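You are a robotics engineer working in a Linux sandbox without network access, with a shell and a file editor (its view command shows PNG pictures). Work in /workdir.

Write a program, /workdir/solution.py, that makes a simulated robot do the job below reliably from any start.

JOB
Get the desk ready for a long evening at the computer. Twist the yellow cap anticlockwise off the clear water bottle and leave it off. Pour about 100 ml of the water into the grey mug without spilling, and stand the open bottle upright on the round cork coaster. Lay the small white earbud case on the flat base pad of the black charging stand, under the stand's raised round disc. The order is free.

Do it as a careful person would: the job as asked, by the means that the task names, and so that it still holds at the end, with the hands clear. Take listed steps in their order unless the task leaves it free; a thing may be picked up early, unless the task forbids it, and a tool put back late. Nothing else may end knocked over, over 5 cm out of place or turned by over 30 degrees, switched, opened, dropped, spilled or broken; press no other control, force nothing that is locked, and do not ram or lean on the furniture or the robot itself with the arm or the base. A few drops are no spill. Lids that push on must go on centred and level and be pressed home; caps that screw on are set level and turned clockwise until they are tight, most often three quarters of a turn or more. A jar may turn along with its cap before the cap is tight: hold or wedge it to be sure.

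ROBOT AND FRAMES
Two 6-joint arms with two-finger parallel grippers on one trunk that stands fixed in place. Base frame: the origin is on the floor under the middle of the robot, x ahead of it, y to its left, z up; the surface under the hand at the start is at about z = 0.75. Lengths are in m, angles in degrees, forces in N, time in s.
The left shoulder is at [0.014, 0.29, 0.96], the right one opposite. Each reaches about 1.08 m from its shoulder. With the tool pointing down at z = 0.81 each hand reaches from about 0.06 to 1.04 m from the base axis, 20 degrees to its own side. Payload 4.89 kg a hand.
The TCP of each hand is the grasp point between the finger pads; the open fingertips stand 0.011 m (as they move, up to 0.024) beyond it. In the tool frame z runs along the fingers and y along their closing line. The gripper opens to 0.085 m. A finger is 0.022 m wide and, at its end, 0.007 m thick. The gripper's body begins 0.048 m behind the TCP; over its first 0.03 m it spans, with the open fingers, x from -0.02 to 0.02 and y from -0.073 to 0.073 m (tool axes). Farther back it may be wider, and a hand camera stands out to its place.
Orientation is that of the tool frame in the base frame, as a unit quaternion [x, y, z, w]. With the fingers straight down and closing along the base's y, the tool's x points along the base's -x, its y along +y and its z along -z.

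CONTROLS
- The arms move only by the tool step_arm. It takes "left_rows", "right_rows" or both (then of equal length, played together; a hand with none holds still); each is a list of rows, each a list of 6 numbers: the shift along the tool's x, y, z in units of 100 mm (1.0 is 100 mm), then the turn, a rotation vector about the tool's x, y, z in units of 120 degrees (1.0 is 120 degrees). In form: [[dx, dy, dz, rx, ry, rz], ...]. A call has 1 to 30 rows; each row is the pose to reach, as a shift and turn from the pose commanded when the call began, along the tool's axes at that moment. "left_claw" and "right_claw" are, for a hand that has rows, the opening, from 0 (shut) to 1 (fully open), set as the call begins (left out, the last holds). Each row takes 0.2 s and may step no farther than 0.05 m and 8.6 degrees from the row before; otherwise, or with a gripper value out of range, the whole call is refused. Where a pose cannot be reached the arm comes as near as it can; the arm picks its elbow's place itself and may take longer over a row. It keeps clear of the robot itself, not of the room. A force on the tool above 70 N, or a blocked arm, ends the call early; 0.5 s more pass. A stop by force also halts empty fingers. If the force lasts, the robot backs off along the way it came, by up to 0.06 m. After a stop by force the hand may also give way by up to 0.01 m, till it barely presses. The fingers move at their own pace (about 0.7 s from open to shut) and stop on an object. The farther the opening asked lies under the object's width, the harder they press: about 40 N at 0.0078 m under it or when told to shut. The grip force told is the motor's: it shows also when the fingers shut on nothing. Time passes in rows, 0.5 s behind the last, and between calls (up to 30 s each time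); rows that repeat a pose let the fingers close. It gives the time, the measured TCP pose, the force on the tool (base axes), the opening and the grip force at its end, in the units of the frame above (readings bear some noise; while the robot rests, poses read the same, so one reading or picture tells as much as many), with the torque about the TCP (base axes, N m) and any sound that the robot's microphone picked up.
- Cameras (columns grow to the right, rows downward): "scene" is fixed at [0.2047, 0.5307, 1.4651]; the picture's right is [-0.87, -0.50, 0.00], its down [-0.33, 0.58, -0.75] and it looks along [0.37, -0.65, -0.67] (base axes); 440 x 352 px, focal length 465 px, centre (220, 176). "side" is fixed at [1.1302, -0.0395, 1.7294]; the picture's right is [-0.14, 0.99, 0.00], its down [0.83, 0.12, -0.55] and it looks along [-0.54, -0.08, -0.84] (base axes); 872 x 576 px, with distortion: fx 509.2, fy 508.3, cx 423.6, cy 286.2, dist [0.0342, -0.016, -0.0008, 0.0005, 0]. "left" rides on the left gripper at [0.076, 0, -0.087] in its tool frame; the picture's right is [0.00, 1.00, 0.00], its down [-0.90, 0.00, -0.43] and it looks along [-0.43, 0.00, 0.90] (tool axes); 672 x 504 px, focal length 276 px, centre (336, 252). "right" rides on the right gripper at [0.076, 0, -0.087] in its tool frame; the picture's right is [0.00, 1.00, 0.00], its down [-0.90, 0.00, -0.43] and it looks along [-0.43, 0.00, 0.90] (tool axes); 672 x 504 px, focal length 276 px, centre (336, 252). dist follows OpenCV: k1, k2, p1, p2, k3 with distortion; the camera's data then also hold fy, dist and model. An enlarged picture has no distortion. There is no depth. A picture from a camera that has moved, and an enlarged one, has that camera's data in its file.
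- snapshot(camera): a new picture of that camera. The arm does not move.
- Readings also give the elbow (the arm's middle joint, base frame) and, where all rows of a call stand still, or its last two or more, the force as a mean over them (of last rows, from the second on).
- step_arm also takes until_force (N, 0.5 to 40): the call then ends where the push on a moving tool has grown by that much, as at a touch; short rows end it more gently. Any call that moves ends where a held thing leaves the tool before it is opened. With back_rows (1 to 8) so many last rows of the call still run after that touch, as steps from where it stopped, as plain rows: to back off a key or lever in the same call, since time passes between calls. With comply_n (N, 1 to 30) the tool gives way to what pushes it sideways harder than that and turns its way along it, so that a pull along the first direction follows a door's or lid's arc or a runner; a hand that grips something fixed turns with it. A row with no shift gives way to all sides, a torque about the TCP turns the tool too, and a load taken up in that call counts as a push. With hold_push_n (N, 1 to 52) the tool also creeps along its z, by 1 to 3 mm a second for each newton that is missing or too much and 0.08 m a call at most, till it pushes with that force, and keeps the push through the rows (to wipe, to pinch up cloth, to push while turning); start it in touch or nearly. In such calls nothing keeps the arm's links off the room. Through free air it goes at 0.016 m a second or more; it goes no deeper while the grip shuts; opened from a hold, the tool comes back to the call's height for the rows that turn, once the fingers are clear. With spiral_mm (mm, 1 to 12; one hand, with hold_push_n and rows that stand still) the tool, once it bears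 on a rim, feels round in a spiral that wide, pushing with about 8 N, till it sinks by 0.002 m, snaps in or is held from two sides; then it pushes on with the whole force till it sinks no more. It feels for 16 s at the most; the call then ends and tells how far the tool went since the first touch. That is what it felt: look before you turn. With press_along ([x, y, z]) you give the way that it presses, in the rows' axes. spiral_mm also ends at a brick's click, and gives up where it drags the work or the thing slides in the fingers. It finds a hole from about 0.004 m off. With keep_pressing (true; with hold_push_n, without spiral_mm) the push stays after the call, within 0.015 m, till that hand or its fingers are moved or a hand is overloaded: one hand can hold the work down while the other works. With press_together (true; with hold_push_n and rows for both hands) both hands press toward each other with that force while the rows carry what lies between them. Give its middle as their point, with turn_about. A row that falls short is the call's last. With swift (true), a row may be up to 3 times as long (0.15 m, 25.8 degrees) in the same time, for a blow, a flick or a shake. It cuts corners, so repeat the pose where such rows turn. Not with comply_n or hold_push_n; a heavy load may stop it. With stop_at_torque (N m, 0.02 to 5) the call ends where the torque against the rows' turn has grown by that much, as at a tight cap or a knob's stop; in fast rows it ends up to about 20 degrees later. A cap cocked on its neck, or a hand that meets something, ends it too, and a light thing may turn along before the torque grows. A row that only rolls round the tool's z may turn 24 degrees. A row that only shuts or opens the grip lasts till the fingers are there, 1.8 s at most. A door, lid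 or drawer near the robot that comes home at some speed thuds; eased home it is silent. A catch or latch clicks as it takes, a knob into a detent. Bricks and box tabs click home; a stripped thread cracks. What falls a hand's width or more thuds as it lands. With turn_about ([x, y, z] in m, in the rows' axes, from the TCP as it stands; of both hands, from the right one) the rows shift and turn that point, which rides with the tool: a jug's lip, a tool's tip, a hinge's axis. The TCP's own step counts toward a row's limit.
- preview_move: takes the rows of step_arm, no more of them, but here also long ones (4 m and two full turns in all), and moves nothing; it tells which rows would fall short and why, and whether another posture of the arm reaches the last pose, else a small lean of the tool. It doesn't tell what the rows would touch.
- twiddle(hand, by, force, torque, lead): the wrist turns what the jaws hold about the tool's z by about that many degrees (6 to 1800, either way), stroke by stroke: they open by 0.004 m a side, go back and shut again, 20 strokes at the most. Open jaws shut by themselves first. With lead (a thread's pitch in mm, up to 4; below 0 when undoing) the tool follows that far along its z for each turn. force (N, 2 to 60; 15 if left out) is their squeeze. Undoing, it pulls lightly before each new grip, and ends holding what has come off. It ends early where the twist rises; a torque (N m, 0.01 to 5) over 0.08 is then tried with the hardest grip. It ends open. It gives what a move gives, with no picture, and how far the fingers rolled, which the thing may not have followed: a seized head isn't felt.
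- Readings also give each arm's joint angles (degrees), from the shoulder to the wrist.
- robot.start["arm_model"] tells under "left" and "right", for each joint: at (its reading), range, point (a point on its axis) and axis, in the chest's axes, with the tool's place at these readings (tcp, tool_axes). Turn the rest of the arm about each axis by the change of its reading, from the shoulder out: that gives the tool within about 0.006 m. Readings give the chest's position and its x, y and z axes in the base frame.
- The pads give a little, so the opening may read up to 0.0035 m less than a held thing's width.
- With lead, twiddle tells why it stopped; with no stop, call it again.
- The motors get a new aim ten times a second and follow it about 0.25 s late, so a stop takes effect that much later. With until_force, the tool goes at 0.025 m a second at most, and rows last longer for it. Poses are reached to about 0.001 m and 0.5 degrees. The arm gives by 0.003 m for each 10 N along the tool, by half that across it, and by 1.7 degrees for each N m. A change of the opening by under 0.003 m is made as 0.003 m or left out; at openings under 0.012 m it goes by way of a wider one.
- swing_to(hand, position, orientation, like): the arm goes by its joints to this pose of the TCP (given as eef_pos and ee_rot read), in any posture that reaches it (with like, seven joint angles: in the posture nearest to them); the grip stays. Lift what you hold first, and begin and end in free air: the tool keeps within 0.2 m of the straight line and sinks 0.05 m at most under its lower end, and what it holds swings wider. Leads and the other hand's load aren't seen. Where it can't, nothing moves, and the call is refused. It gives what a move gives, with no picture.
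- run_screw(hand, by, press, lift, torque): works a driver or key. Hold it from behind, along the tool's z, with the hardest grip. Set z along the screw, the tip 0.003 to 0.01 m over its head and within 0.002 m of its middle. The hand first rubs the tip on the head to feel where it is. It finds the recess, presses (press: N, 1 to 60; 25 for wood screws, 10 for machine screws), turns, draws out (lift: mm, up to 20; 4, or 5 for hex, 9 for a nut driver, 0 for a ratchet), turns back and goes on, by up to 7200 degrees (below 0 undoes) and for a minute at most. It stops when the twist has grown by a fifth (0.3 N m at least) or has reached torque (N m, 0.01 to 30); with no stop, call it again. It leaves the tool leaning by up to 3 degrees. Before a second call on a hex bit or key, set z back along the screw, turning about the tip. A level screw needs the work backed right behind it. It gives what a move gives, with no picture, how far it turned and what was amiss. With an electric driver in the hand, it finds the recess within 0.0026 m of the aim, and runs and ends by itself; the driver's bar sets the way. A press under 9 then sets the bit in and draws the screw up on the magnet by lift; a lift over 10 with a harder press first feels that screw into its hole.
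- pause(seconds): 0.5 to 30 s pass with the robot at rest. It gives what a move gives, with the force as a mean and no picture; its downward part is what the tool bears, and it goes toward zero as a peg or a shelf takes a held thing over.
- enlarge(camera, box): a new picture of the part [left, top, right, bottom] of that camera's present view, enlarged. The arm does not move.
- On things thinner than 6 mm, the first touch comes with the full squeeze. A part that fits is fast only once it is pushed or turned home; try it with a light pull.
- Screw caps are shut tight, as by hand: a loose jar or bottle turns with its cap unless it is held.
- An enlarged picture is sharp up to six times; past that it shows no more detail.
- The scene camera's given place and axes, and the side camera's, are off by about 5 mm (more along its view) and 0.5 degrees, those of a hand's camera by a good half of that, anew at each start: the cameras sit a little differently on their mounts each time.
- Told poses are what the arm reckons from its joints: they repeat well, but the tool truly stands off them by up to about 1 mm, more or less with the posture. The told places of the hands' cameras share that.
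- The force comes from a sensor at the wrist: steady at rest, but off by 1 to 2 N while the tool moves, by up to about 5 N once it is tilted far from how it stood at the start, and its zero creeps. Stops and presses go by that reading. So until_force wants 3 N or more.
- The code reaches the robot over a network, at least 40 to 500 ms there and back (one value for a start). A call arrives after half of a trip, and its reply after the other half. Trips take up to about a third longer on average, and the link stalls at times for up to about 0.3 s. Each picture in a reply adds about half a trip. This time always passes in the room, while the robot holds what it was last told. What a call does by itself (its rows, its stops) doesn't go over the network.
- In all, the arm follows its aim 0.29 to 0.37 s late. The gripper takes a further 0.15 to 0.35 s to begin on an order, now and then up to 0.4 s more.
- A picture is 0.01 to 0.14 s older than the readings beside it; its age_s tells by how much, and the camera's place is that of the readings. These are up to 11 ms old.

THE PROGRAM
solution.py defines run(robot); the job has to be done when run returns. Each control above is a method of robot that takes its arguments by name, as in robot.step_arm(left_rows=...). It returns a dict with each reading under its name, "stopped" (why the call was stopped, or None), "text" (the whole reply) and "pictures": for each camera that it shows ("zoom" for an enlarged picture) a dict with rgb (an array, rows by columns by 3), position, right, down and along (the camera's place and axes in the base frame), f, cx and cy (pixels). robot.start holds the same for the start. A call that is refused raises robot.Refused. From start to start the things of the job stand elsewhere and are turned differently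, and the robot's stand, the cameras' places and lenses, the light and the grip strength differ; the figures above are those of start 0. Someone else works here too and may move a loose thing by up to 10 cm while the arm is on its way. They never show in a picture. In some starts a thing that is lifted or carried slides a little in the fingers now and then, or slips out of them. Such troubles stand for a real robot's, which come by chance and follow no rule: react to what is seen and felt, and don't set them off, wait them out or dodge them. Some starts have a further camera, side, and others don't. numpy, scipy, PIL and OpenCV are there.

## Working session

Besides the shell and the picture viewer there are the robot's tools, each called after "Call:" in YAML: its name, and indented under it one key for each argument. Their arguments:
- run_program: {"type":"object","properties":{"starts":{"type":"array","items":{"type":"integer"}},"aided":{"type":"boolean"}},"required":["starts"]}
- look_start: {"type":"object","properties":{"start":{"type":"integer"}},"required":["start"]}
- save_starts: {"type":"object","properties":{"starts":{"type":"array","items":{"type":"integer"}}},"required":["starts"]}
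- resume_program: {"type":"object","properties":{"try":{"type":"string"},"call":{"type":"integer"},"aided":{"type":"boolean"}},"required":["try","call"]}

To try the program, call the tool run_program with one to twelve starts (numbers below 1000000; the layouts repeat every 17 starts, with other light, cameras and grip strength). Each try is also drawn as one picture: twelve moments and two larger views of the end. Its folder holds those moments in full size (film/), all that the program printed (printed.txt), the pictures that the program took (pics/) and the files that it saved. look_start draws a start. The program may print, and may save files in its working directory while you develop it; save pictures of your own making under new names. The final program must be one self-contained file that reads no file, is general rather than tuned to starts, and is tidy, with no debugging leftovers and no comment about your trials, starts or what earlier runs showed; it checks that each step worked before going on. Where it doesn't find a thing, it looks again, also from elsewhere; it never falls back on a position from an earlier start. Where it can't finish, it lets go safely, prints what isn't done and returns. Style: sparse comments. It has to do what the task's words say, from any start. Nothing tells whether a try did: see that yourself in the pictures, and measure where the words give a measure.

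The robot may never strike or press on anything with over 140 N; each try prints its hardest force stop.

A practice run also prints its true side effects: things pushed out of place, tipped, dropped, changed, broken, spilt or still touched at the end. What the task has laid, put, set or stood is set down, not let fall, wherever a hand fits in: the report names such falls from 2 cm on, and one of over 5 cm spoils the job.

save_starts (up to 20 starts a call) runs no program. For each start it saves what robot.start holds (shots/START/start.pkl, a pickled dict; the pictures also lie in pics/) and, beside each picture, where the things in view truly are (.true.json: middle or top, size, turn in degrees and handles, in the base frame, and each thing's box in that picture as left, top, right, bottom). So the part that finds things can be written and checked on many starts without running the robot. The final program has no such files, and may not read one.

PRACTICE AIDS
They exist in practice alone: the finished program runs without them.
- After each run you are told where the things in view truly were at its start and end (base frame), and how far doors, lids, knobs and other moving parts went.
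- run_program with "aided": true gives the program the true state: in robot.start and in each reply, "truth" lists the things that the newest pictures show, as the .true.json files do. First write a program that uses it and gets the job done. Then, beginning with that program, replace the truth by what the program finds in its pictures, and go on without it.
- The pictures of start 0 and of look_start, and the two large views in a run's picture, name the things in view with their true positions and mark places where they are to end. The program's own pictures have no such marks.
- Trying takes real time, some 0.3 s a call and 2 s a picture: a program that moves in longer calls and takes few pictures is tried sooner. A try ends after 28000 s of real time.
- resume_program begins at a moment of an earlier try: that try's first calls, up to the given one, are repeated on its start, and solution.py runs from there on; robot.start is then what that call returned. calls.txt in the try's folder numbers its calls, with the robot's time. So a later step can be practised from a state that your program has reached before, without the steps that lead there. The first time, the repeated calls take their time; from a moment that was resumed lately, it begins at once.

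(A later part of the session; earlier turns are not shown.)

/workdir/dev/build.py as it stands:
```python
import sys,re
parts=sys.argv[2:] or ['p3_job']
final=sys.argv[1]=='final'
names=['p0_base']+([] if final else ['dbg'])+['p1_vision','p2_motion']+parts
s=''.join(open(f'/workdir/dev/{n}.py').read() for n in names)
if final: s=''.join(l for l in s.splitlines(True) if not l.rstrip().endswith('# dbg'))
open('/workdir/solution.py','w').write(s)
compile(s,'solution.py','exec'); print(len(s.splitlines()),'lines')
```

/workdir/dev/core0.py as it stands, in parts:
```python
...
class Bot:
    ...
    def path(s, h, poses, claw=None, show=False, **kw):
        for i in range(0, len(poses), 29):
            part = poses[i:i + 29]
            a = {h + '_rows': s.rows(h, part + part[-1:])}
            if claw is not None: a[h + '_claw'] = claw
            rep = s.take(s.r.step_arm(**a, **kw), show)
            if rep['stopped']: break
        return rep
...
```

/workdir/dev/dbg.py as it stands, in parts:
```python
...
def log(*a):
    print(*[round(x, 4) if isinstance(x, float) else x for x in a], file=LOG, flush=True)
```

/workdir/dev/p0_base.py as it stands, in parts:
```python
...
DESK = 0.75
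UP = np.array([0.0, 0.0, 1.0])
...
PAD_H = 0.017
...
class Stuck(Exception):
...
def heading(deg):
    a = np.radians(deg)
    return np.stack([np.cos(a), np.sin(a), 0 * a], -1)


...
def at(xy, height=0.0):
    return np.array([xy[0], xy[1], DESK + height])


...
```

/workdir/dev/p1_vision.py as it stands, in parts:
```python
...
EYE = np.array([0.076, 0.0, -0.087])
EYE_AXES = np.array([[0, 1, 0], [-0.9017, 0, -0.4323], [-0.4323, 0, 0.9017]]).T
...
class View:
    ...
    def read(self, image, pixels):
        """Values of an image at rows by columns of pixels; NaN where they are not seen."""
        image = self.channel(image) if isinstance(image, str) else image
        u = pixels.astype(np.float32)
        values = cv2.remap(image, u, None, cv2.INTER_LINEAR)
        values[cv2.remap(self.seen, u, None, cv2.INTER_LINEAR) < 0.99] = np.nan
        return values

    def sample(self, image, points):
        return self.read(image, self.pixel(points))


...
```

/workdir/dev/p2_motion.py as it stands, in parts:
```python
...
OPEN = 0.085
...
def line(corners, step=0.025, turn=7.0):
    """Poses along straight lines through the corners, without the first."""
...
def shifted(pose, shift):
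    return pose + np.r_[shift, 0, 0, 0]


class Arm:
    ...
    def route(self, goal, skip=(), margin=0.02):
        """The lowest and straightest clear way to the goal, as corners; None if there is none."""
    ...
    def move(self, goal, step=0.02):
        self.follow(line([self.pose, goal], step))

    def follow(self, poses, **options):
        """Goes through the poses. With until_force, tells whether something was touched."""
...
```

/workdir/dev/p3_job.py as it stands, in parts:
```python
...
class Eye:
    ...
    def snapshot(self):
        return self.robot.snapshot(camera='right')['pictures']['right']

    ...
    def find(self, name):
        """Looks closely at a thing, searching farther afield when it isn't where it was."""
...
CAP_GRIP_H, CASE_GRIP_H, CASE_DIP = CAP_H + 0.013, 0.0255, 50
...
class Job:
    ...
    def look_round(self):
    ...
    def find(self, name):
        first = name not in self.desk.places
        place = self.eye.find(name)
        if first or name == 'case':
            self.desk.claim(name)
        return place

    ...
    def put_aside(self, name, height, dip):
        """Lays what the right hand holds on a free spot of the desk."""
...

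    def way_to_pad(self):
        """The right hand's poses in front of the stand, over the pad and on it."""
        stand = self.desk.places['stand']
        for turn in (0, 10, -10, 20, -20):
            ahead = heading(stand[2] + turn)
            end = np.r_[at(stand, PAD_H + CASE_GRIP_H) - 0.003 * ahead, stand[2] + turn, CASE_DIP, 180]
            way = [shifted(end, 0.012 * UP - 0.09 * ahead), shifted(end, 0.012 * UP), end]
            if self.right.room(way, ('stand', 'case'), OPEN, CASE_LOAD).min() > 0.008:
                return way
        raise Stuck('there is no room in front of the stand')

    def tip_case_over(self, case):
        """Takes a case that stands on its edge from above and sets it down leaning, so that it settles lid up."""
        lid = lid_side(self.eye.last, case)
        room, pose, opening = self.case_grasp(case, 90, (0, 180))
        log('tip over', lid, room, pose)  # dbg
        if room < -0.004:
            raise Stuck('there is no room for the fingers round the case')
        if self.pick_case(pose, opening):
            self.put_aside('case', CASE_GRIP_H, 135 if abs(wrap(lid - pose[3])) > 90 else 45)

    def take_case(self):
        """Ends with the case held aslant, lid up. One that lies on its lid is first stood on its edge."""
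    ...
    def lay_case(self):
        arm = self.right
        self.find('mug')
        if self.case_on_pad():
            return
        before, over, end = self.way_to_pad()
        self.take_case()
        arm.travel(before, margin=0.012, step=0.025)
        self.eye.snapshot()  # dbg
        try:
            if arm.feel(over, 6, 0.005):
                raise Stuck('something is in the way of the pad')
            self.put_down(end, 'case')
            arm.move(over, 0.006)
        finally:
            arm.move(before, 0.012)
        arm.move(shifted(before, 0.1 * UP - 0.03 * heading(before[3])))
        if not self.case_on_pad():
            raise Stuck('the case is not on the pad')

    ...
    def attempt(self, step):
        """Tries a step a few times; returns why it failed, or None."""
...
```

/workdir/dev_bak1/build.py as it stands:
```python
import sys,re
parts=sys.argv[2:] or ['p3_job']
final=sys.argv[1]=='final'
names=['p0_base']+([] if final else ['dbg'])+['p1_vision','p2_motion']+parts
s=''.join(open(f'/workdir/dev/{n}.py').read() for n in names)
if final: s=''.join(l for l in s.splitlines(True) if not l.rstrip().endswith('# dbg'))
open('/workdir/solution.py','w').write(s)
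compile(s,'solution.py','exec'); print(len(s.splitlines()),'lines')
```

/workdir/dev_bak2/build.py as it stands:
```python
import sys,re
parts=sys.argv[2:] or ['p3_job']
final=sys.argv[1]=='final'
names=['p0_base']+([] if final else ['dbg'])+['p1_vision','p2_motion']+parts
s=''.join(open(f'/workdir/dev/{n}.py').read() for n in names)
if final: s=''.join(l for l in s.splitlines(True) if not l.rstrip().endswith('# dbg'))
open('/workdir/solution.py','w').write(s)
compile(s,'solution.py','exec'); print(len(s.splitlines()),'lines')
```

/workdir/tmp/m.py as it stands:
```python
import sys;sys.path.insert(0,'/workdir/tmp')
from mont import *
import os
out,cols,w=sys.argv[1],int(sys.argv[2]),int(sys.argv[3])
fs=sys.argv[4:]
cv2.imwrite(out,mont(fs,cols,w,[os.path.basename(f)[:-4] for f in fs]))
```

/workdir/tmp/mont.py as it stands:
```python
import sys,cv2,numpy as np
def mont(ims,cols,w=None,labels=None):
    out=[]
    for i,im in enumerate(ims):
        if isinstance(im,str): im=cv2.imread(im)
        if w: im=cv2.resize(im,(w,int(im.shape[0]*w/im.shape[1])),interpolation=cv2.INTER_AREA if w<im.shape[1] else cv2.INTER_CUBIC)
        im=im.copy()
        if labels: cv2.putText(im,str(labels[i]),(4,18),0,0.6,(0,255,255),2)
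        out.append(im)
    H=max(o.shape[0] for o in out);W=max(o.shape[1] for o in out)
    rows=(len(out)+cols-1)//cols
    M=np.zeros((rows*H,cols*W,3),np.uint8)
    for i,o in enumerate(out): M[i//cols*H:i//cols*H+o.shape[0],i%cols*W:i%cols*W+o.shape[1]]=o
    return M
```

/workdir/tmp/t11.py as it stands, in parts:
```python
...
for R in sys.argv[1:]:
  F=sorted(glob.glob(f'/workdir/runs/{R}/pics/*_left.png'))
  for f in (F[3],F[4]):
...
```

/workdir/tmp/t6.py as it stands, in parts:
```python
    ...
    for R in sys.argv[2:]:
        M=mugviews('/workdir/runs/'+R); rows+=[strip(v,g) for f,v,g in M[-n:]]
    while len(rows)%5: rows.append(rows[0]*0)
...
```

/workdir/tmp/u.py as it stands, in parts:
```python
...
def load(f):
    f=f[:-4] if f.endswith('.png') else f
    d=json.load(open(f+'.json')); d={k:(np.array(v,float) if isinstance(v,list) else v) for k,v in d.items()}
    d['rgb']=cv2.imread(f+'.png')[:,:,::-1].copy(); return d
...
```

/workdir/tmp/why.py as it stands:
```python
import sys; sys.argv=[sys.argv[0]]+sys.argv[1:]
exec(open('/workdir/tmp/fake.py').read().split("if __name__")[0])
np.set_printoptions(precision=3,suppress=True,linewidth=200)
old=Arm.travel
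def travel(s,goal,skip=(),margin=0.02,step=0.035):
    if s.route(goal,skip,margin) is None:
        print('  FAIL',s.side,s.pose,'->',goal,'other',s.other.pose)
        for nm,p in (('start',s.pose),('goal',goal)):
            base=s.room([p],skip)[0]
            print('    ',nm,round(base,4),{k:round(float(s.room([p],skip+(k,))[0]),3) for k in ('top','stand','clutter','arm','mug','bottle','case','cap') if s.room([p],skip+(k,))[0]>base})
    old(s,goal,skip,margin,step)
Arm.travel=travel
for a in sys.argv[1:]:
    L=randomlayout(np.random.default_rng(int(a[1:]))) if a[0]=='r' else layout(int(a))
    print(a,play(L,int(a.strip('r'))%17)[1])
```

```bash
cd /workdir; python3 - <<'E'
p='dev/p3_job.py'; s=open(p).read()
old=s[s.index("    def way_to_pad(self):"):s.index("    def tip_case_over")]
new='''    def way_to_pad(self):
        """The right hand's poses in front of the stand, over the pad and on it."""
        arm, stand, options = self.right, self.desk.places['stand'], []
        for turn in (0, 10, -10, 20, -20):
            ahead = heading(stand[2] + turn)
            end = np.r_[at(stand, PAD_H + CASE_GRIP_H) - 0.003 * ahead, stand[2] + turn, CASE_DIP, 180]
            way = [shifted(end, 0.012 * UP - 0.09 * ahead), shifted(end, 0.012 * UP), end]
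            room = arm.room(way, ('stand',), OPEN).min()
            if room > 0.008 and arm.route(way[0], margin=0.012) is not None:
                options.append((min(room, 0.014) - 2e-4 * abs(turn), way))
        if not options:
            raise Stuck('there is no room in front of the stand')
        return max(options, key=lambda option: option[0])[1]

'''
s=s.replace(old,new)
s=s.replace("""        before, over, end = self.way_to_pad()
        self.take_case()
""","""        self.take_case()
        before, over, end = self.way_to_pad()
""")
open(p,'w').write(s)
E
python3 dev/build.py dev p3_job e8; (cd tmp; python3 why.py 16 4 2>&1 | cut -c1-250 | head)
cat > dev/e9.py <<'E'


def run(robot):
    job = Job(robot)
    job.look_round()
    job.find('mug')
    arm = job.right

    def cycle():
        job.take_case()
        here = arm.pose
        arm.move(shifted(here, 0.05 * UP), 0.025)
        for goal in ([0.66, -0.5], [0.66, -0.3], [0.62, -0.5]):
            with suppress(Stuck):
                corners = None
                corners = arm.route(np.r_[goal, DESK + 0.09, 0, 50, 180], margin=0.012)
            if corners:
                arm.follow(line(corners, 0.025))
        job.eye.snapshot()
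        job.put_aside('case', CASE_GRIP_H, 50)

    for k in range(8):
        log('CYCLE', k)
        if job.attempt(cycle):
            break
E
python3 dev/build.py dev p3_job e9
```

```text
1440 lines
16 BAD sim 100s cpu 1s regrasp 1 carry {'case': 0.1} (['None'], [])
4 BAD sim 92s cpu 1s regrasp 1 carry {'case': 0.08} (['None'], [])
1458 lines
```

Call:
run_program:
  starts: [66,55,67]

```text
start 66: the program ran to its end; ended at 853 s after 538 calls; force stops 0; side effects: none; picture: runs/016_start66/film.png
truly, at the start (base frame, m): water bottle middle [0.576, -0.026, 0.856], turned 153.0 degrees; mug middle [0.522, -0.152, 0.797], turned 92.0 degrees; coaster top [0.642, 0.304, 0.756], turned 161.0 degrees; earbud case middle [0.65, -0.443, 0.758], turned -90.0 degrees; charging stand base pad top [0.997, -0.074, 0.767], turned -79.0 degrees; lid middle [0.576, -0.026, 0.96], turned 153.0 degrees; earbud case lid middle [0.65, -0.443, 0.771], turned to -0.0 degrees (shut 0.0, open 105.0); red usb stick middle [0.765, -0.376, 0.754], turned 45.0 degrees; space bar middle [0.854, -0.317, 0.776], slid to -0.0 (shut 0.0, open 0.004); second alt key middle [0.851, -0.388, 0.776], slid to -0.0 (shut 0.0, open 0.004); function key middle [0.85, -0.412, 0.776], slid to -0.0 (shut 0.0, open 0.004); letter m key middle [0.871, -0.353, 0.776], slid to -0.0 (shut 0.0, open 0.004); letter n key middle [0.872, -0.334, 0.776], slid to -0.0 (shut 0.0, open 0.004); menu key middle [0.849, -0.436, 0.776], slid to -0.0 (shut 0.0, open 0.004); comma key middle [0.87, -0.372, 0.776], slid to -0.0 (shut 0.0, open 0.004); letter b key middle [0.873, -0.315, 0.776], slid to -0.0 (shut 0.0, open 0.004)
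truly, at the end (base frame, m): water bottle middle [0.576, -0.026, 0.856], turned 153.0 degrees; mug middle [0.522, -0.152, 0.797], turned 92.0 degrees; coaster top [0.642, 0.304, 0.756], turned 161.0 degrees; earbud case middle [0.624, -0.501, 0.758], turned -98.0 degrees; charging stand base pad top [0.997, -0.074, 0.767], turned -79.0 degrees; earbud case lid middle [0.625, -0.501, 0.771], turned to 0.0 degrees (shut 0.0, open 105.0); paint brush middle [0.767, -0.515, 0.758], turned -99.0 degrees; red usb stick middle [0.765, -0.376, 0.754], turned 45.0 degrees; second control key middle [0.848, -0.459, 0.776], slid to -0.0 (shut 0.0, open 0.004); menu key middle [0.849, -0.436, 0.776], slid to -0.0 (shut 0.0, open 0.004); function key middle [0.85, -0.412, 0.776], slid to -0.0 (shut 0.0, open 0.004); second shift key middle [0.867, -0.446, 0.776], slid to -0.0 (shut 0.0, open 0.004); second alt key middle [0.851, -0.388, 0.776], slid to -0.0 (shut 0.0, open 0.004); slash key middle [0.869, -0.41, 0.776], slid to -0.0 (shut 0.0, open 0.004); enter key middle [0.886, -0.452, 0.777], slid to -0.0 (shut 0.0, open 0.004); full-stop key middle [0.87, -0.391, 0.776], slid to -0.0 (shut 0.0, open 0.004)
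truly, parts that move: earbud case lid turns from 0 (shut) to 105 (open) degrees: -0 at the start, -0.1 to 53.3 on the way, 0 at the end; space bar slides from 0 (shut) to 4 (open) mm: -0 at the start, -0 to -0 on the way, -0 at the end; second alt key slides from 0 (shut) to 4 (open) mm: -0 at the start, -0 to -0 on the way, -0 at the end; function key slides from 0 (shut) to 4 (open) mm: -0 at the start, -0 to -0 on the way, -0 at the end; letter m key slides from 0 (shut) to 4 (open) mm: -0 at the start, -0 to -0 on the way, -0 at the end; letter n key slides from 0 (shut) to 4 (open) mm: -0 at the start, -0 to -0 on the way, -0 at the end; menu key slides from 0 (shut) to 4 (open) mm: -0 at the start, -0 to -0 on the way, -0 at the end; comma key slides from 0 (shut) to 4 (open) mm: -0 at the start, -0 to -0 on the way, -0 at the end

start 55: the program ran to its end; ended at 378 s after 211 calls; force stops 0; side effects: none; picture: runs/016_start55/film.png
truly, at the start (base frame, m): water bottle middle [0.573, -0.065, 0.856], turned 118.0 degrees; mug middle [0.514, -0.392, 0.797], turned -71.0 degrees; coaster top [0.543, 0.189, 0.756], turned -83.0 degrees; earbud case middle [0.683, -0.288, 0.758], turned -176.0 degrees; charging stand base pad top [0.947, -0.074, 0.767], turned -79.0 degrees; lid middle [0.573, -0.065, 0.96], turned 118.0 degrees; coaster middle [0.543, 0.189, 0.753], turned -83.0 degrees; earbud case lid middle [0.683, -0.288, 0.771], turned to -0.0 degrees (shut 0.0, open 105.0); red usb stick middle [0.715, -0.376, 0.754], turned 45.0 degrees; blue phone middle [0.722, 0.105, 0.754], turned 11.0 degrees; space bar middle [0.804, -0.317, 0.776], slid to -0.0 (shut 0.0, open 0.004); yellow pencil middle [0.742, 0.398,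 0.828], turned -86.0 degrees; second alt key middle [0.801, -0.388, 0.776], slid to -0.0 (shut 0.0, open 0.004); blue pencil middle [0.729, 0.399, 0.819], turned -86.0 degrees; pen middle [0.683, -0.15, 0.755], turned -88.0 degrees; desk lamp middle [0.646, 0.492, 0.955], turned 85.0 degrees
truly, at the end (base frame, m): water bottle middle [0.573, -0.065, 0.856], turned 118.0 degrees; mug middle [0.514, -0.392, 0.797], turned -71.0 degrees; coaster top [0.543, 0.189, 0.756], turned -83.0 degrees; earbud case middle [0.625, -0.521, 0.758], turned 80.0 degrees; charging stand base pad top [0.947, -0.074, 0.767], turned -79.0 degrees; earbud case lid middle [0.625, -0.521, 0.771], turned to 0.2 degrees (shut 0.0, open 105.0); paint brush middle [0.717, -0.515, 0.758], turned -99.0 degrees; red usb stick middle [0.715, -0.376, 0.754], turned 45.0 degrees; second control key middle [0.798, -0.459, 0.776], slid to -0.0 (shut 0.0, open 0.004); menu key middle [0.799, -0.436, 0.776], slid to -0.0 (shut 0.0, open 0.004); function key middle [0.8, -0.412, 0.776], slid to -0.0 (shut 0.0, open 0.004); second shift key middle [0.817, -0.446, 0.776], slid to -0.0 (shut 0.0, open 0.004); second alt key middle [0.801, -0.388, 0.776], slid to -0.0 (shut 0.0, open 0.004); white computer mouse middle [0.849, -0.559, 0.802], turned -97.0 degrees; enter key middle [0.836, -0.452, 0.777], slid to -0.0 (shut 0.0, open 0.004); slash key middle [0.819, -0.41, 0.776], slid to -0.0 (shut 0.0, open 0.004)
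truly, parts that move: earbud case lid turns from 0 (shut) to 105 (open) degrees: -0 at the start, -0 to 1.2 on the way, 0.2 at the end; space bar slides from 0 (shut) to 4 (open) mm: -0 at the start, -0 to -0 on the way, -0 at the end; second alt key slides from 0 (shut) to 4 (open) mm: -0 at the start, -0 to -0 on the way, -0 at the end; function key slides from 0 (shut) to 4 (open) mm: -0 at the start, -0 to -0 on the way, -0 at the end; alt key slides from 0 (shut) to 4 (open) mm: -0 at the start, -0 to -0 on the way, -0 at the end; letter n key slides from 0 (shut) to 4 (open) mm: -0 at the start, -0 to -0 on the way, -0 at the end; letter b key slides from 0 (shut) to 4 (open) mm: -0 at the start, -0 to -0 on the way, -0 at the end; letter m key slides from 0 (shut) to 4 (open) mm: -0 at the start, -0 to -0 on the way, -0 at the end

start 67: the program ran to its end; ended at 495 s after 277 calls; force stops 0; side effects: none; picture: runs/016_start67/film.png
truly, at the start (base frame, m): water bottle middle [0.618, -0.068, 0.856], turned -165.0 degrees; mug middle [0.577, -0.279, 0.797], turned 87.0 degrees; coaster top [0.543, 0.131, 0.756], turned -131.0 degrees; earbud case middle [0.85, -0.123, 0.758], turned 40.0 degrees; charging stand base pad top [0.997, -0.074, 0.767], turned -79.0 degrees; lid middle [0.618, -0.068, 0.96], turned -165.0 degrees; red usb stick middle [0.765, -0.376, 0.754], turned 45.0 degrees; coaster middle [0.543, 0.131, 0.753], turned -131.0 degrees
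truly, at the end (base frame, m): water bottle middle [0.618, -0.068, 0.856], turned -165.0 degrees; mug middle [0.577, -0.279, 0.797], turned 87.0 degrees; coaster top [0.543, 0.131, 0.756], turned -131.0 degrees; earbud case middle [0.622, -0.501, 0.758], turned -98.0 degrees; charging stand base pad top [0.997, -0.074, 0.767], turned -79.0 degrees; earbud case lid middle [0.622, -0.501, 0.771], turned to 0.7 degrees (shut 0.0, open 105.0); paint brush middle [0.767, -0.515, 0.758], turned -99.0 degrees; red usb stick middle [0.766, -0.376, 0.754], turned -98.0 degrees; second control key middle [0.848, -0.459, 0.776], slid to -0.0 (shut 0.0, open 0.004); menu key middle [0.849, -0.436, 0.776], slid to -0.0 (shut 0.0, open 0.004); function key middle [0.85, -0.412, 0.776], slid to -0.0 (shut 0.0, open 0.004); second shift key middle [0.867, -0.446, 0.776], slid to -0.0 (shut 0.0, open 0.004); second alt key middle [0.851, -0.388, 0.776], slid to -0.0 (shut 0.0, open 0.004); slash key middle [0.869, -0.41, 0.776], slid to -0.0 (shut 0.0, open 0.004); enter key middle [0.886, -0.452, 0.777], slid to -0.0 (shut 0.0, open 0.004); full-stop key middle [0.87, -0.391, 0.776], slid to -0.0 (shut 0.0, open 0.004)
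truly, parts that move: system key slides from 0 (shut) to 4 (open) mm: -0 at the start, -0 to -0 on the way, -0 at the end; alt key slides from 0 (shut) to 4 (open) mm: -0 at the start, -0 to -0 on the way, -0 at the end; control key slides from 0 (shut) to 4 (open) mm: -0 at the start, -0 to -0 on the way, -0 at the end; letter z key slides from 0 (shut) to 4 (open) mm: -0 at the start, -0 to -0 on the way, -0 at the end; shift key slides from 0 (shut) to 4 (open) mm: -0 at the start, -0 to -0 on the way, -0 at the end; letter x key slides from 0 (shut) to 4 (open) mm: -0 at the start, -0 to -0 on the way, -0 at the end; long watch strap turns from -20 (shut) to 75 (open) degrees: 0.8 at the start, 0.8 to 0.8 on the way, 0.8 at the end; letter c key slides from 0 (shut) to 4 (open) mm: -0 at the start, -0 to -0 on the way, -0 at the end
```

```bash
cd /workdir; for s in 66 55 67; do echo == $s; grep "CYCLE\|put case\|trouble\|tip over\|upright\|case not\|case width\|left the\|case.*None" runs/016_start$s/log.txt | sed 's/put case \[ *[-0-9.]* *[-0-9.]* *\([-0-9.]*\) *\].*/put \1/; s/stopped right.*left the tool.*/SLIP/; s/trouble the right hand stopped.*left.*//; s/glance case.*None/none/; s/tip over.*/tipover/; s/upright.*/upright/' | tr '\n' ';' | cut -c1-1800; echo; done
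```

```text
== 66
CYCLE 0;put 0.0003;CYCLE 1;case not there;none;put 0.0008;CYCLE 2;SLIP;;none;put 0.0053;tipover;put 0.0027;SLIP;;none;put 0.0041;tipover;put 0.0031;put 0.0036;CYCLE 3;put 0.0003;CYCLE 4;SLIP;;none;put 0.0044;tipover;put 0.0029;SLIP;;none;put 0.0048;tipover;put 0.0027;SLIP;;none;put 0.005;tipover;put 0.0032;put 0.0148;CYCLE 5;put 0.0005;CYCLE 6;SLIP;;none;put 0.0048;tipover;put 0.002;put 0.0001;CYCLE 7;put -0.0003;

== 55
CYCLE 0;upright;put 0.0004;put 0.0004;CYCLE 1;put 0.0003;CYCLE 2;put 0.0004;CYCLE 3;put 0.0025;CYCLE 4;put 0.0001;CYCLE 5;put 0.0026;CYCLE 6;put 0.0011;CYCLE 7;put -0.0003;

== 67
CYCLE 0;upright;put 0.0062;SLIP;;none;upright;put -0.003;put 0.;CYCLE 1;put 0.0004;CYCLE 2;put 0.0004;CYCLE 3;put 0.0004;CYCLE 4;put 0.0003;CYCLE 5;put 0.0001;CYCLE 6;SLIP;;tipover;put 0.0013;put 0.0158;CYCLE 7;put -0.0003;
```

```bash
cd /workdir; python3 - <<'E'
import glob,json,numpy as np,subprocess
fs=[]
for s in (66,67):
  for f in sorted(glob.glob(f'runs/016_start{s}/pics/*_right.json')):
    j=json.load(open(f))
    if 0.82<j['position'][2]<0.9: fs.append(f[:-4]+'png')
print(len(fs))
import cv2
ims=[]
for f in fs:
    im=cv2.imread(f)[180:420,176:496][::-1,::-1].copy(); cv2.putText(im,f[14:16]+' '+f[-13:-10],(5,20),0,0.7,(0,255,255),2); ims.append(cv2.resize(im,(280,210)))
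while len(ims)%6: ims.append(ims[0]*0)
cv2.imwrite('tmp/a.png',np.vstack([np.hstack(ims[i:i+6]) for i in range(0,len(ims),6)]))
E
grep -v "glance stand\|glance mug\|glance coaster\|survey\|mount\|force on the tool changed" runs/016_start67/log.txt | cut -c1-220 | sed -n 1,26p
```

```text
25
CYCLE 0
glance case [ 0.85  -0.124] [ 0.8505 -0.1239 39.8933] case
slanted grasp -0.0433 [  0.8485  -0.1216   0.7755 -50.1067  50.     180.    ]
upright grasp 0.0085 [  0.8505  -0.1239   0.7755  39.8933  90.     180.    ] 0.06
case held 0.044
put case [0.0003 0.0001 0.0062] [0.2 0.6 1.6] 0.044
glance case [ 0.76 -0.28] [  0.7606  -0.2807 -38.3379] case
slanted grasp 0.0196 [  0.7588  -0.2831   0.7755  51.6621  50.     180.    ]
case held 0.0581
seam 0.0163 0.5041404
stopped right stopped in row 7 (right hand): the held thing left the tool; the commanded pose is now the measured one [  0.6962  -0.4207   0.842   20.6648  50.     180.    ] [  0.66  -0.5    0.84   0.    50.   180.  ] [-
trouble the right hand stopped: stopped in row 7 (right hand): the held thing left the tool; the commanded pose is now the measured one
glance case [ 0.696 -0.421] None
glance case (np.float64(0.7409999999999929), np.float64(-0.3565000000000077)) [  0.7376  -0.3567 -70.8169] case
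slanted grasp 0.0019 [  0.7348  -0.3577   0.7755  19.1831  50.     180.    ]
upright grasp 0.006 [  0.7376  -0.3567   0.7755 -70.8169  90.     180.    ] 0.06
case held 0.0459
put case [ 0.0003 -0.0002 -0.003 ] [0.6 0.2 0.8] 0.0444
glance case [ 0.7  -0.42] [  0.701   -0.4212 -49.3637] case
slanted grasp 0.0176 [  0.6988  -0.4231   0.7755  40.6363  50.     180.    ]
case held 0.0581
seam 0.0158 0.47364426
put case [-0.0003 -0.0006  0.    ] [-0.4  1.3  2.8] 0.0581
CYCLE 1
glance case [ 0.62 -0.5 ] [  0.6233  -0.501  -99.7416] case
slanted grasp 0.02 [  0.6204  -0.5005   0.7755  -9.7416  50.     180.    ]
```

View /workdir/tmp/a.png

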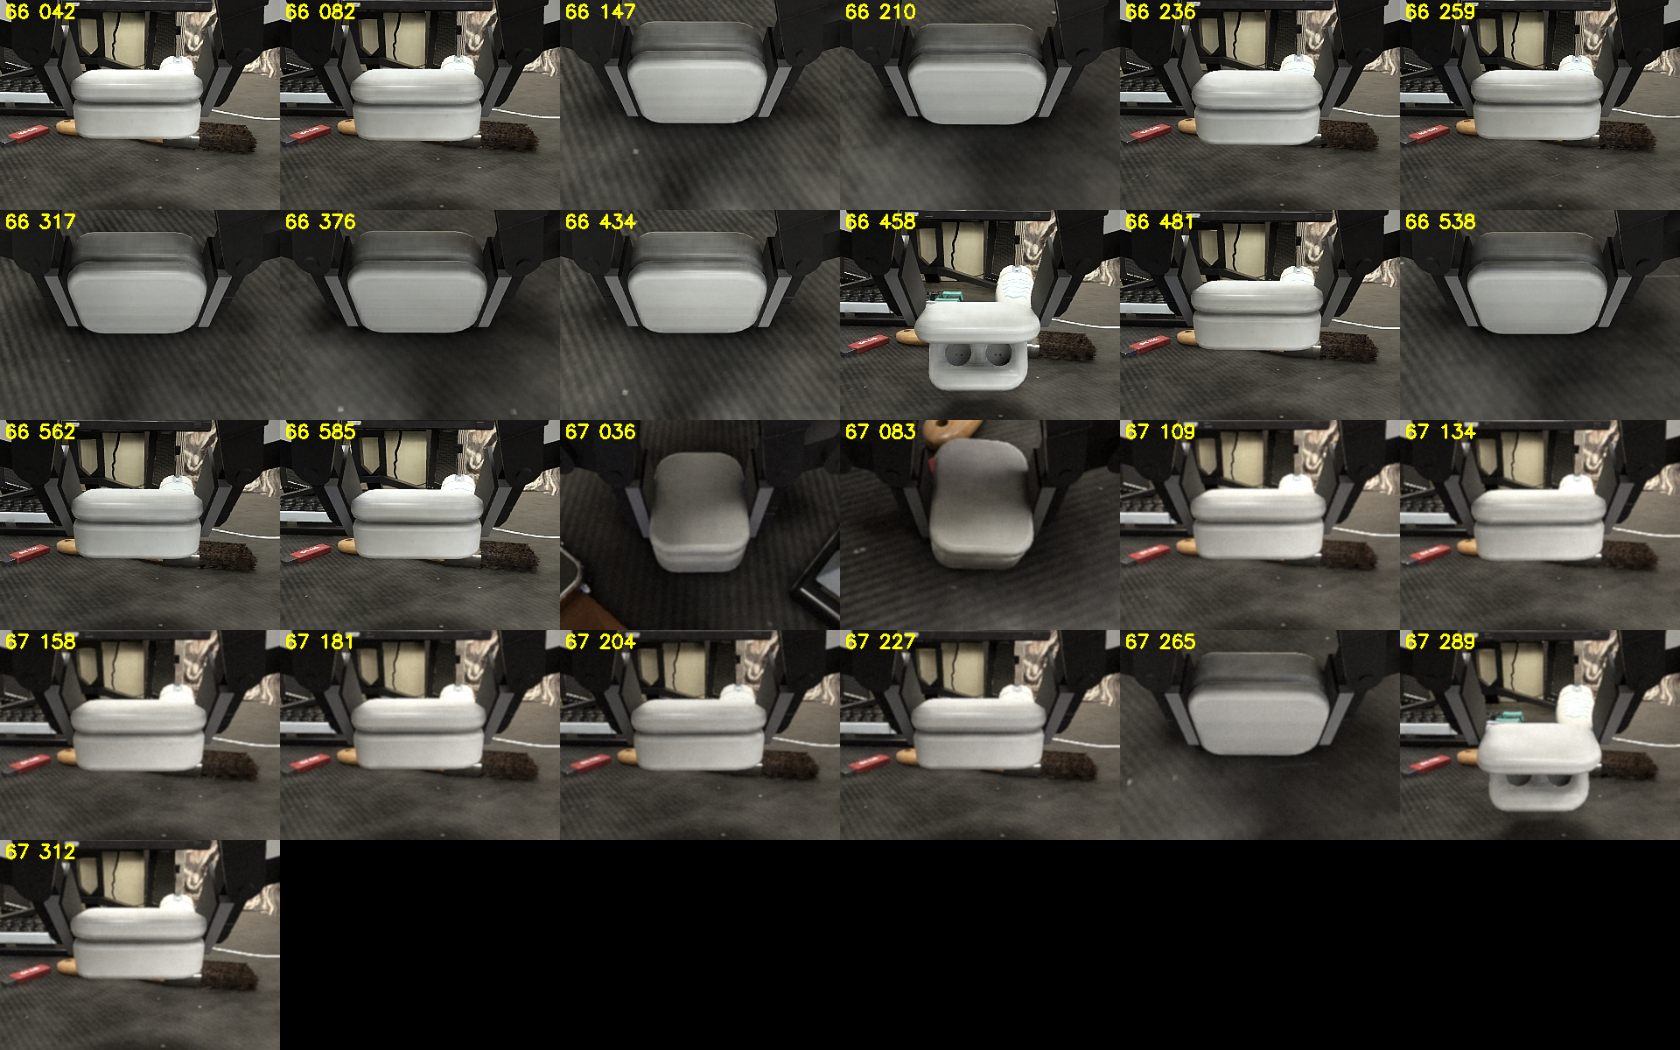

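```bash
cd /workdir; A=runs/013_start66/pics; B=runs/013_start67/pics; python3 tmp/m.py tmp/a.png 4 448 $(ls $A/*_left.png | sed -n 3,6p) $(ls $B/*_left.png | sed -n 3,6p)
```

```text
(no output)
```

View /workdir/tmp/a.png

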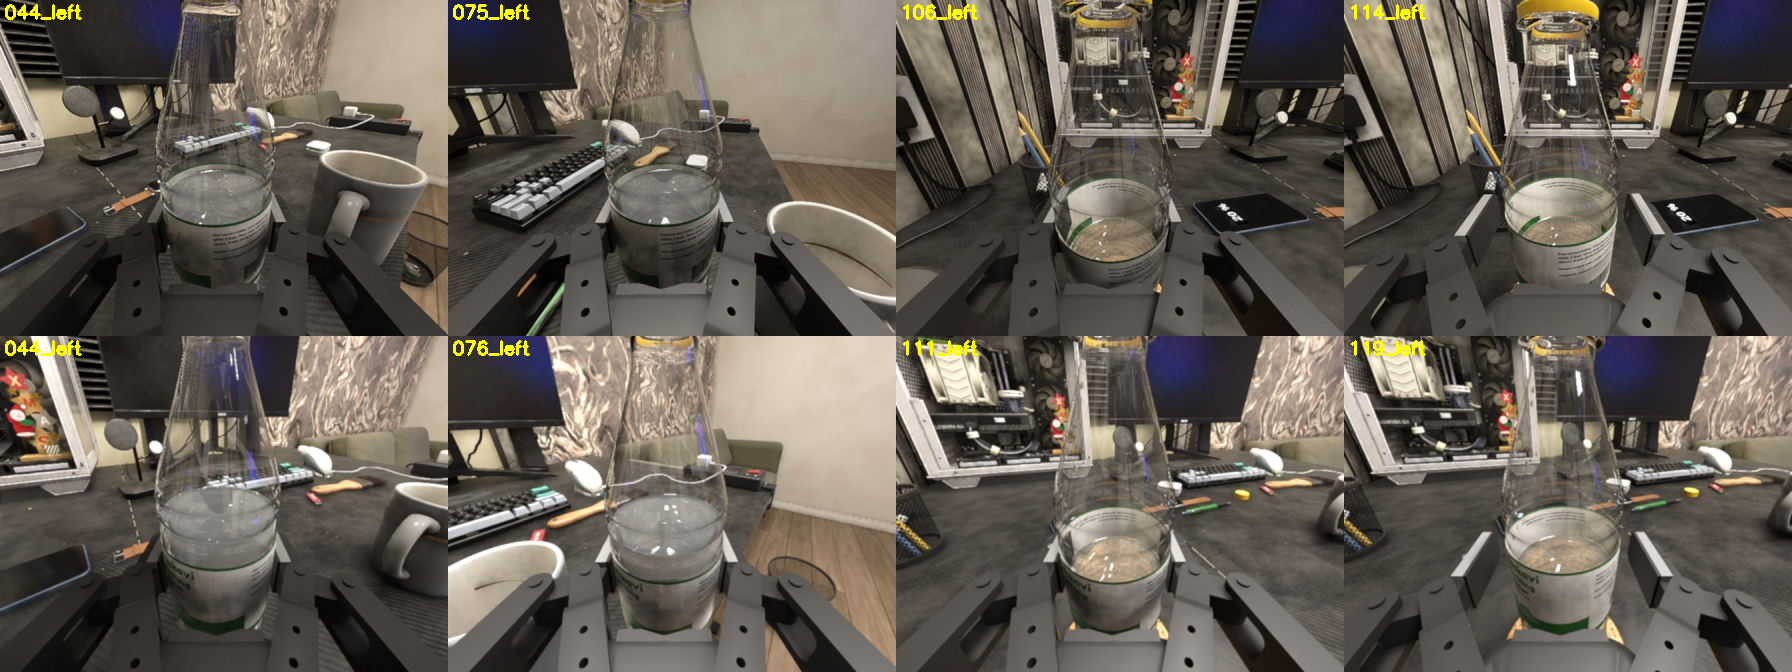

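```bash
cd /workdir; cat > tmp/t17.py <<'E'
import sys; sys.path.insert(0,'/workdir/tmp')
import t2; t2.log=lambda *a: None
from t6 import *
import warnings; warnings.simplefilter('ignore')
def prof(p):
    v=View(p); tool=v.axes@EYE_AXES.T; tcp=v.eye-tool@EYE
    x=np.arange(0.02,-0.045,-0.00025); a=np.radians(np.linspace(-45,45,31))
    pts=np.stack(np.broadcast_arrays(x[:,None],0.031*np.sin(a),-0.031*np.cos(a)),-1)@tool.T+tcp
    r,g,b=cv2.split(cv2.GaussianBlur(v.rgb,(0,0),0.7)+8)
    G=np.log(g/r).astype(np.float32); L=np.log((r+g+b)/3).astype(np.float32)
    return x,np.nanmedian(v.sample(G,pts),axis=1),np.nanmedian(v.sample(L,pts),axis=1)
rows=[]
for R in sorted(sum([glob.glob('/workdir/runs/'+a) for a in sys.argv[1:]],[])):
    fs=sorted(glob.glob(R+'/pics/*_left.png'))[2:-1]; out=[]
    pl=np.full((160,450,3),255,np.uint8)
    for f,col in zip(fs,[(255,0,0),(0,160,0),(0,0,255),(0,0,0),(0,0,0),(0,0,0)]):
        x,g,l=prof(load(f)); k=np.nanargmax(np.where(x>-0.02,g,-1)); out.append('%.1f(%.2f)'%(x[k]*1000,g[k]-np.nanmedian(g)))
        ok=np.isfinite(g); cv2.polylines(pl,[np.c_[(0.02-x[ok])/0.065*450,130-g[ok]*200].astype(np.int32)],False,col)
    cv2.putText(pl,R[-2:],(5,20),0,0.6,(0,0,255),1); rows.append(pl)
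    print(R[-11:],out,re.findall(r'stood \[(.*?)\]',open(R+'/log.txt').read()))
while len(rows)%4: rows.append(rows[0]*0)
cv2.imwrite('/workdir/tmp/a.png',np.vstack([np.hstack(rows[i:i+4]) for i in range(0,len(rows),4)]))
E
python3 tmp/t17.py '012_*' '013_*'
```

```text
012_start52 ['-14.5(0.44)', '-14.3(0.35)', '-14.3(0.46)'] [' 0.0006 -0.0005  0.0008']
012_start53 ['19.0(0.61)', '18.8(0.55)', '17.5(0.50)'] [' 0.0004 -0.0001  0.0006']
012_start54 ['15.0(0.60)', '12.2(0.62)', '12.0(0.52)'] [' 0.0003 -0.0002  0.0012']
012_start55 ['-15.8(0.01)', '16.5(0.01)', '19.5(0.01)'] ['0.     0.0001 0.0007']
012_start56 ['-14.8(0.08)', '-14.8(0.13)', '-14.8(0.08)'] [' 0.0001 -0.0002 -0.0002']
012_start57 ['15.2(0.29)', '15.2(0.28)', '15.2(0.15)'] [' 0.0005 -0.0003 -0.0004']
013_start58 ['-18.3(0.05)', '-16.8(0.03)', '-15.5(0.02)'] [' 0.0001 -0.0003 -0.0007']
013_start59 ['19.0(0.27)', '19.2(0.23)', '19.0(0.15)'] [' 0.0002 -0.0001  0.0009']
013_start60 ['18.5(0.05)', '17.5(0.05)', '17.0(0.03)'] ['-0.0002 -0.0006  0.0001']
013_start61 ['-12.8(0.42)', '-13.8(0.17)', '-13.0(0.32)'] ['0.0003 0.0002 0.0005']
013_start62 ['17.0(0.09)', '15.7(0.13)', '13.2(0.02)'] ['0.0008 0.0005 0.0006']
013_start63 ['17.5(0.18)', '17.5(0.17)', '17.5(0.11)'] ['-0.0001  0.      0.0001']
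013_start64 ['-18.0(0.10)', '-19.8(0.04)', '-18.0(0.13)'] ['-0.     -0.0009  0.0008']
013_start65 ['19.5(0.49)', '19.8(0.45)', '19.2(0.38)'] [' 0.0003  0.0001 -0.0001']
013_start66 ['-16.8(0.23)', '-16.3(0.27)', '-1.3(0.01)'] ['0.0003 0.0002 0.0106']
013_start67 ['-19.8(0.10)', '12.7(0.03)', '11.7(0.02)'] [' 0.0002 -0.0004  0.0058']
```

View /workdir/tmp/a.png

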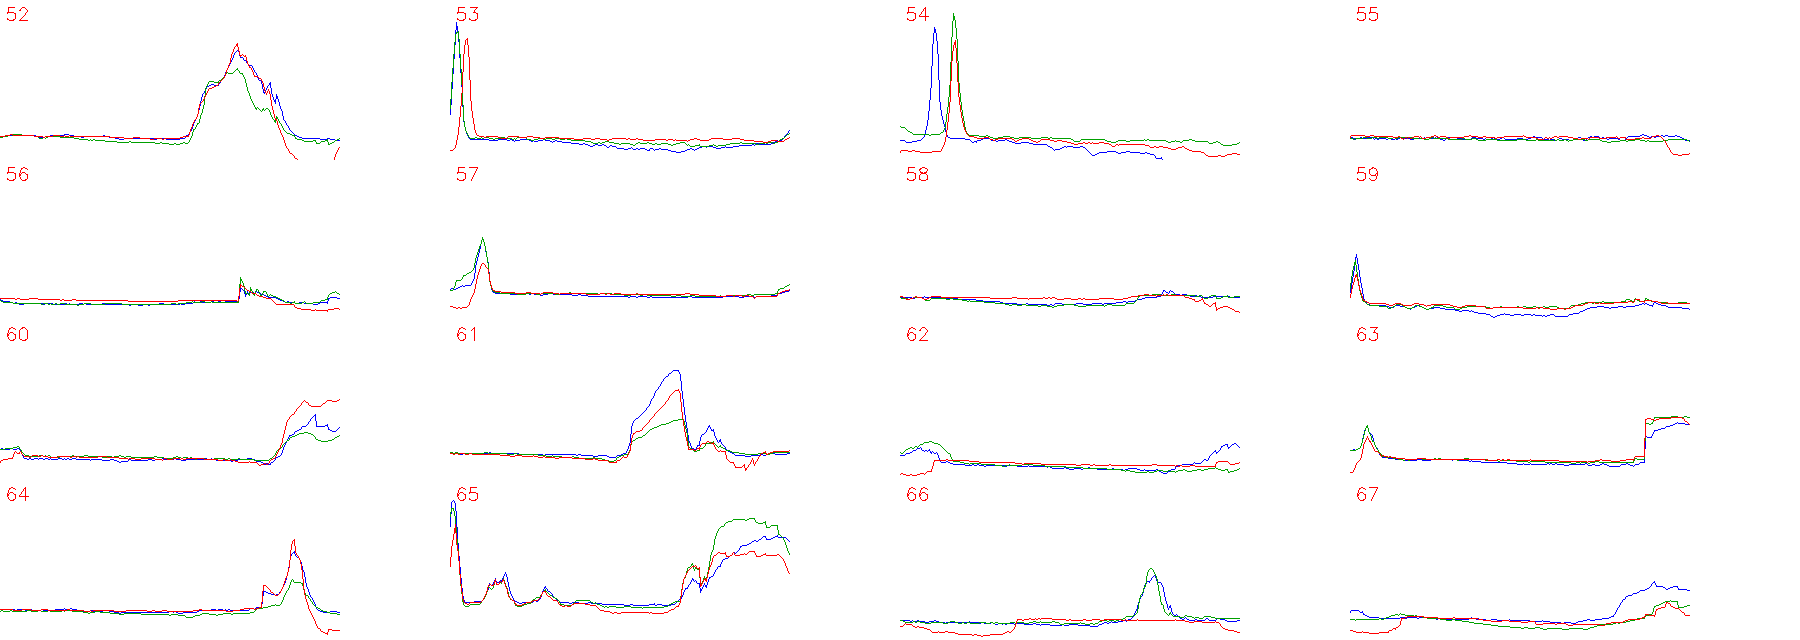

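```bash
cd /workdir; cat > tmp/t18.py <<'E'
import sys; sys.path.insert(0,'/workdir/tmp')
import t2; t2.log=lambda *a: None
from t6 import *
def unw(p):
    v=View(p); tool=v.axes@EYE_AXES.T; tcp=v.eye-tool@EYE
    x=np.arange(0.05,-0.04,-0.0005); a=np.radians(np.linspace(-60,60,130))
    pts=np.stack(np.broadcast_arrays(x[:,None],0.031*np.sin(a),-0.031*np.cos(a)),-1)@tool.T+tcp
    return np.clip(np.nan_to_num(v.sample(v.rgb,pts))*1.4,0,255).astype(np.uint8)[...,::-1]
rows=[]
for R in sorted(sum([glob.glob('/workdir/runs/'+a) for a in sys.argv[1:]],[])):
    fs=sorted(glob.glob(R+'/pics/*_left.png'))[2:5]
    im=np.hstack([unw(load(f)) for f in fs]+[np.zeros((180,20,3),np.uint8)]); im=im.copy(); cv2.putText(im,R[-2:],(5,20),0,0.6,(0,0,255),2); rows.append(im)
cv2.imwrite('/workdir/tmp/a.png',np.vstack([np.hstack(rows[i:i+4]) for i in range(0,len(rows),4)]))
E
python3 tmp/t18.py '012_*' '013_*'
```

```text
(no output)
```

View /workdir/tmp/a.png

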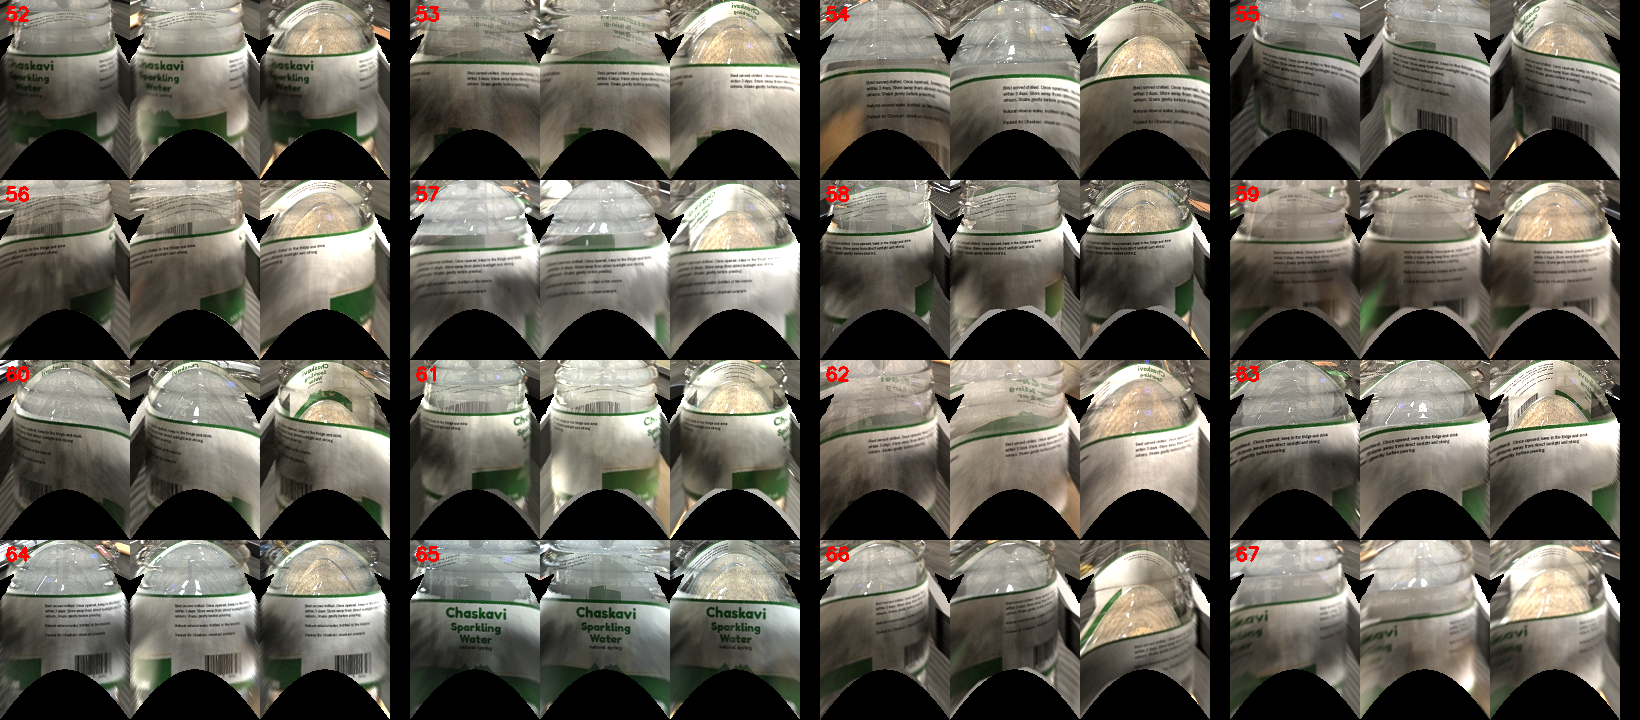

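```bash
cd /workdir; A=runs/013_start66/pics; python3 tmp/m.py tmp/a.png 4 450 $A/041_left.png $A/075_left.png $A/106_left.png $A/114_left.png; python3 - <<'E'
import cv2,numpy as np
A='/workdir/runs/013_start66/pics/'
ims=[cv2.imread(A+f'{n}_left.png')[:,176:496] for n in ('041','044','075','106','114')]
cv2.imwrite('/workdir/tmp/a.png',np.hstack(ims))
E
grep -n -B6 -A3 "^stood" runs/013_start66/log.txt | cut -c1-100,170-400
```

```text
41-glance mug [ 0.5218 -0.1717] [ 0.522  -0.1717  0.    ]
42-water 0.4362 93.2727 0.0
43-side 0.032 [0.6411 0.3023 0.846  0.     0.     0.    ]
44-glance coaster [0.6411 0.3023] [0.6412 0.3022 0.    ]
45-stopped left stopped in row 5 (left hand): the force on the tool changed by as much as was asked;ool got [0.6416 0.3025 0.8567 0.     0.     0.    ] [0.6411 0.3023 0.834  0.     0.     0.    ] [-0.8 -0.6  0.5] 0.0576
46-stopped left stopped in row 3 (left hand): the force on the tool changed by as much as was asked;ool got [0.6414 0.3025 0.8566 0.     0.     0.    ] [0.6411 0.3023 0.834  0.     0.     0.    ] [-0.4 -0.2  2.1] 0.0576
47:stood [0.0003 0.0002 0.0106] [-0.4 -0.2  2.1]
48-glance bottle [0.6414 0.3025] [0.6447 0.3034 0.    ]
49-glance coaster [0.6412 0.3022] [0.6401 0.3011 0.    ]
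50-bottle on coaster [0.6447 0.3034 0.    ] [0.6401 0.3011 0.    ]
```

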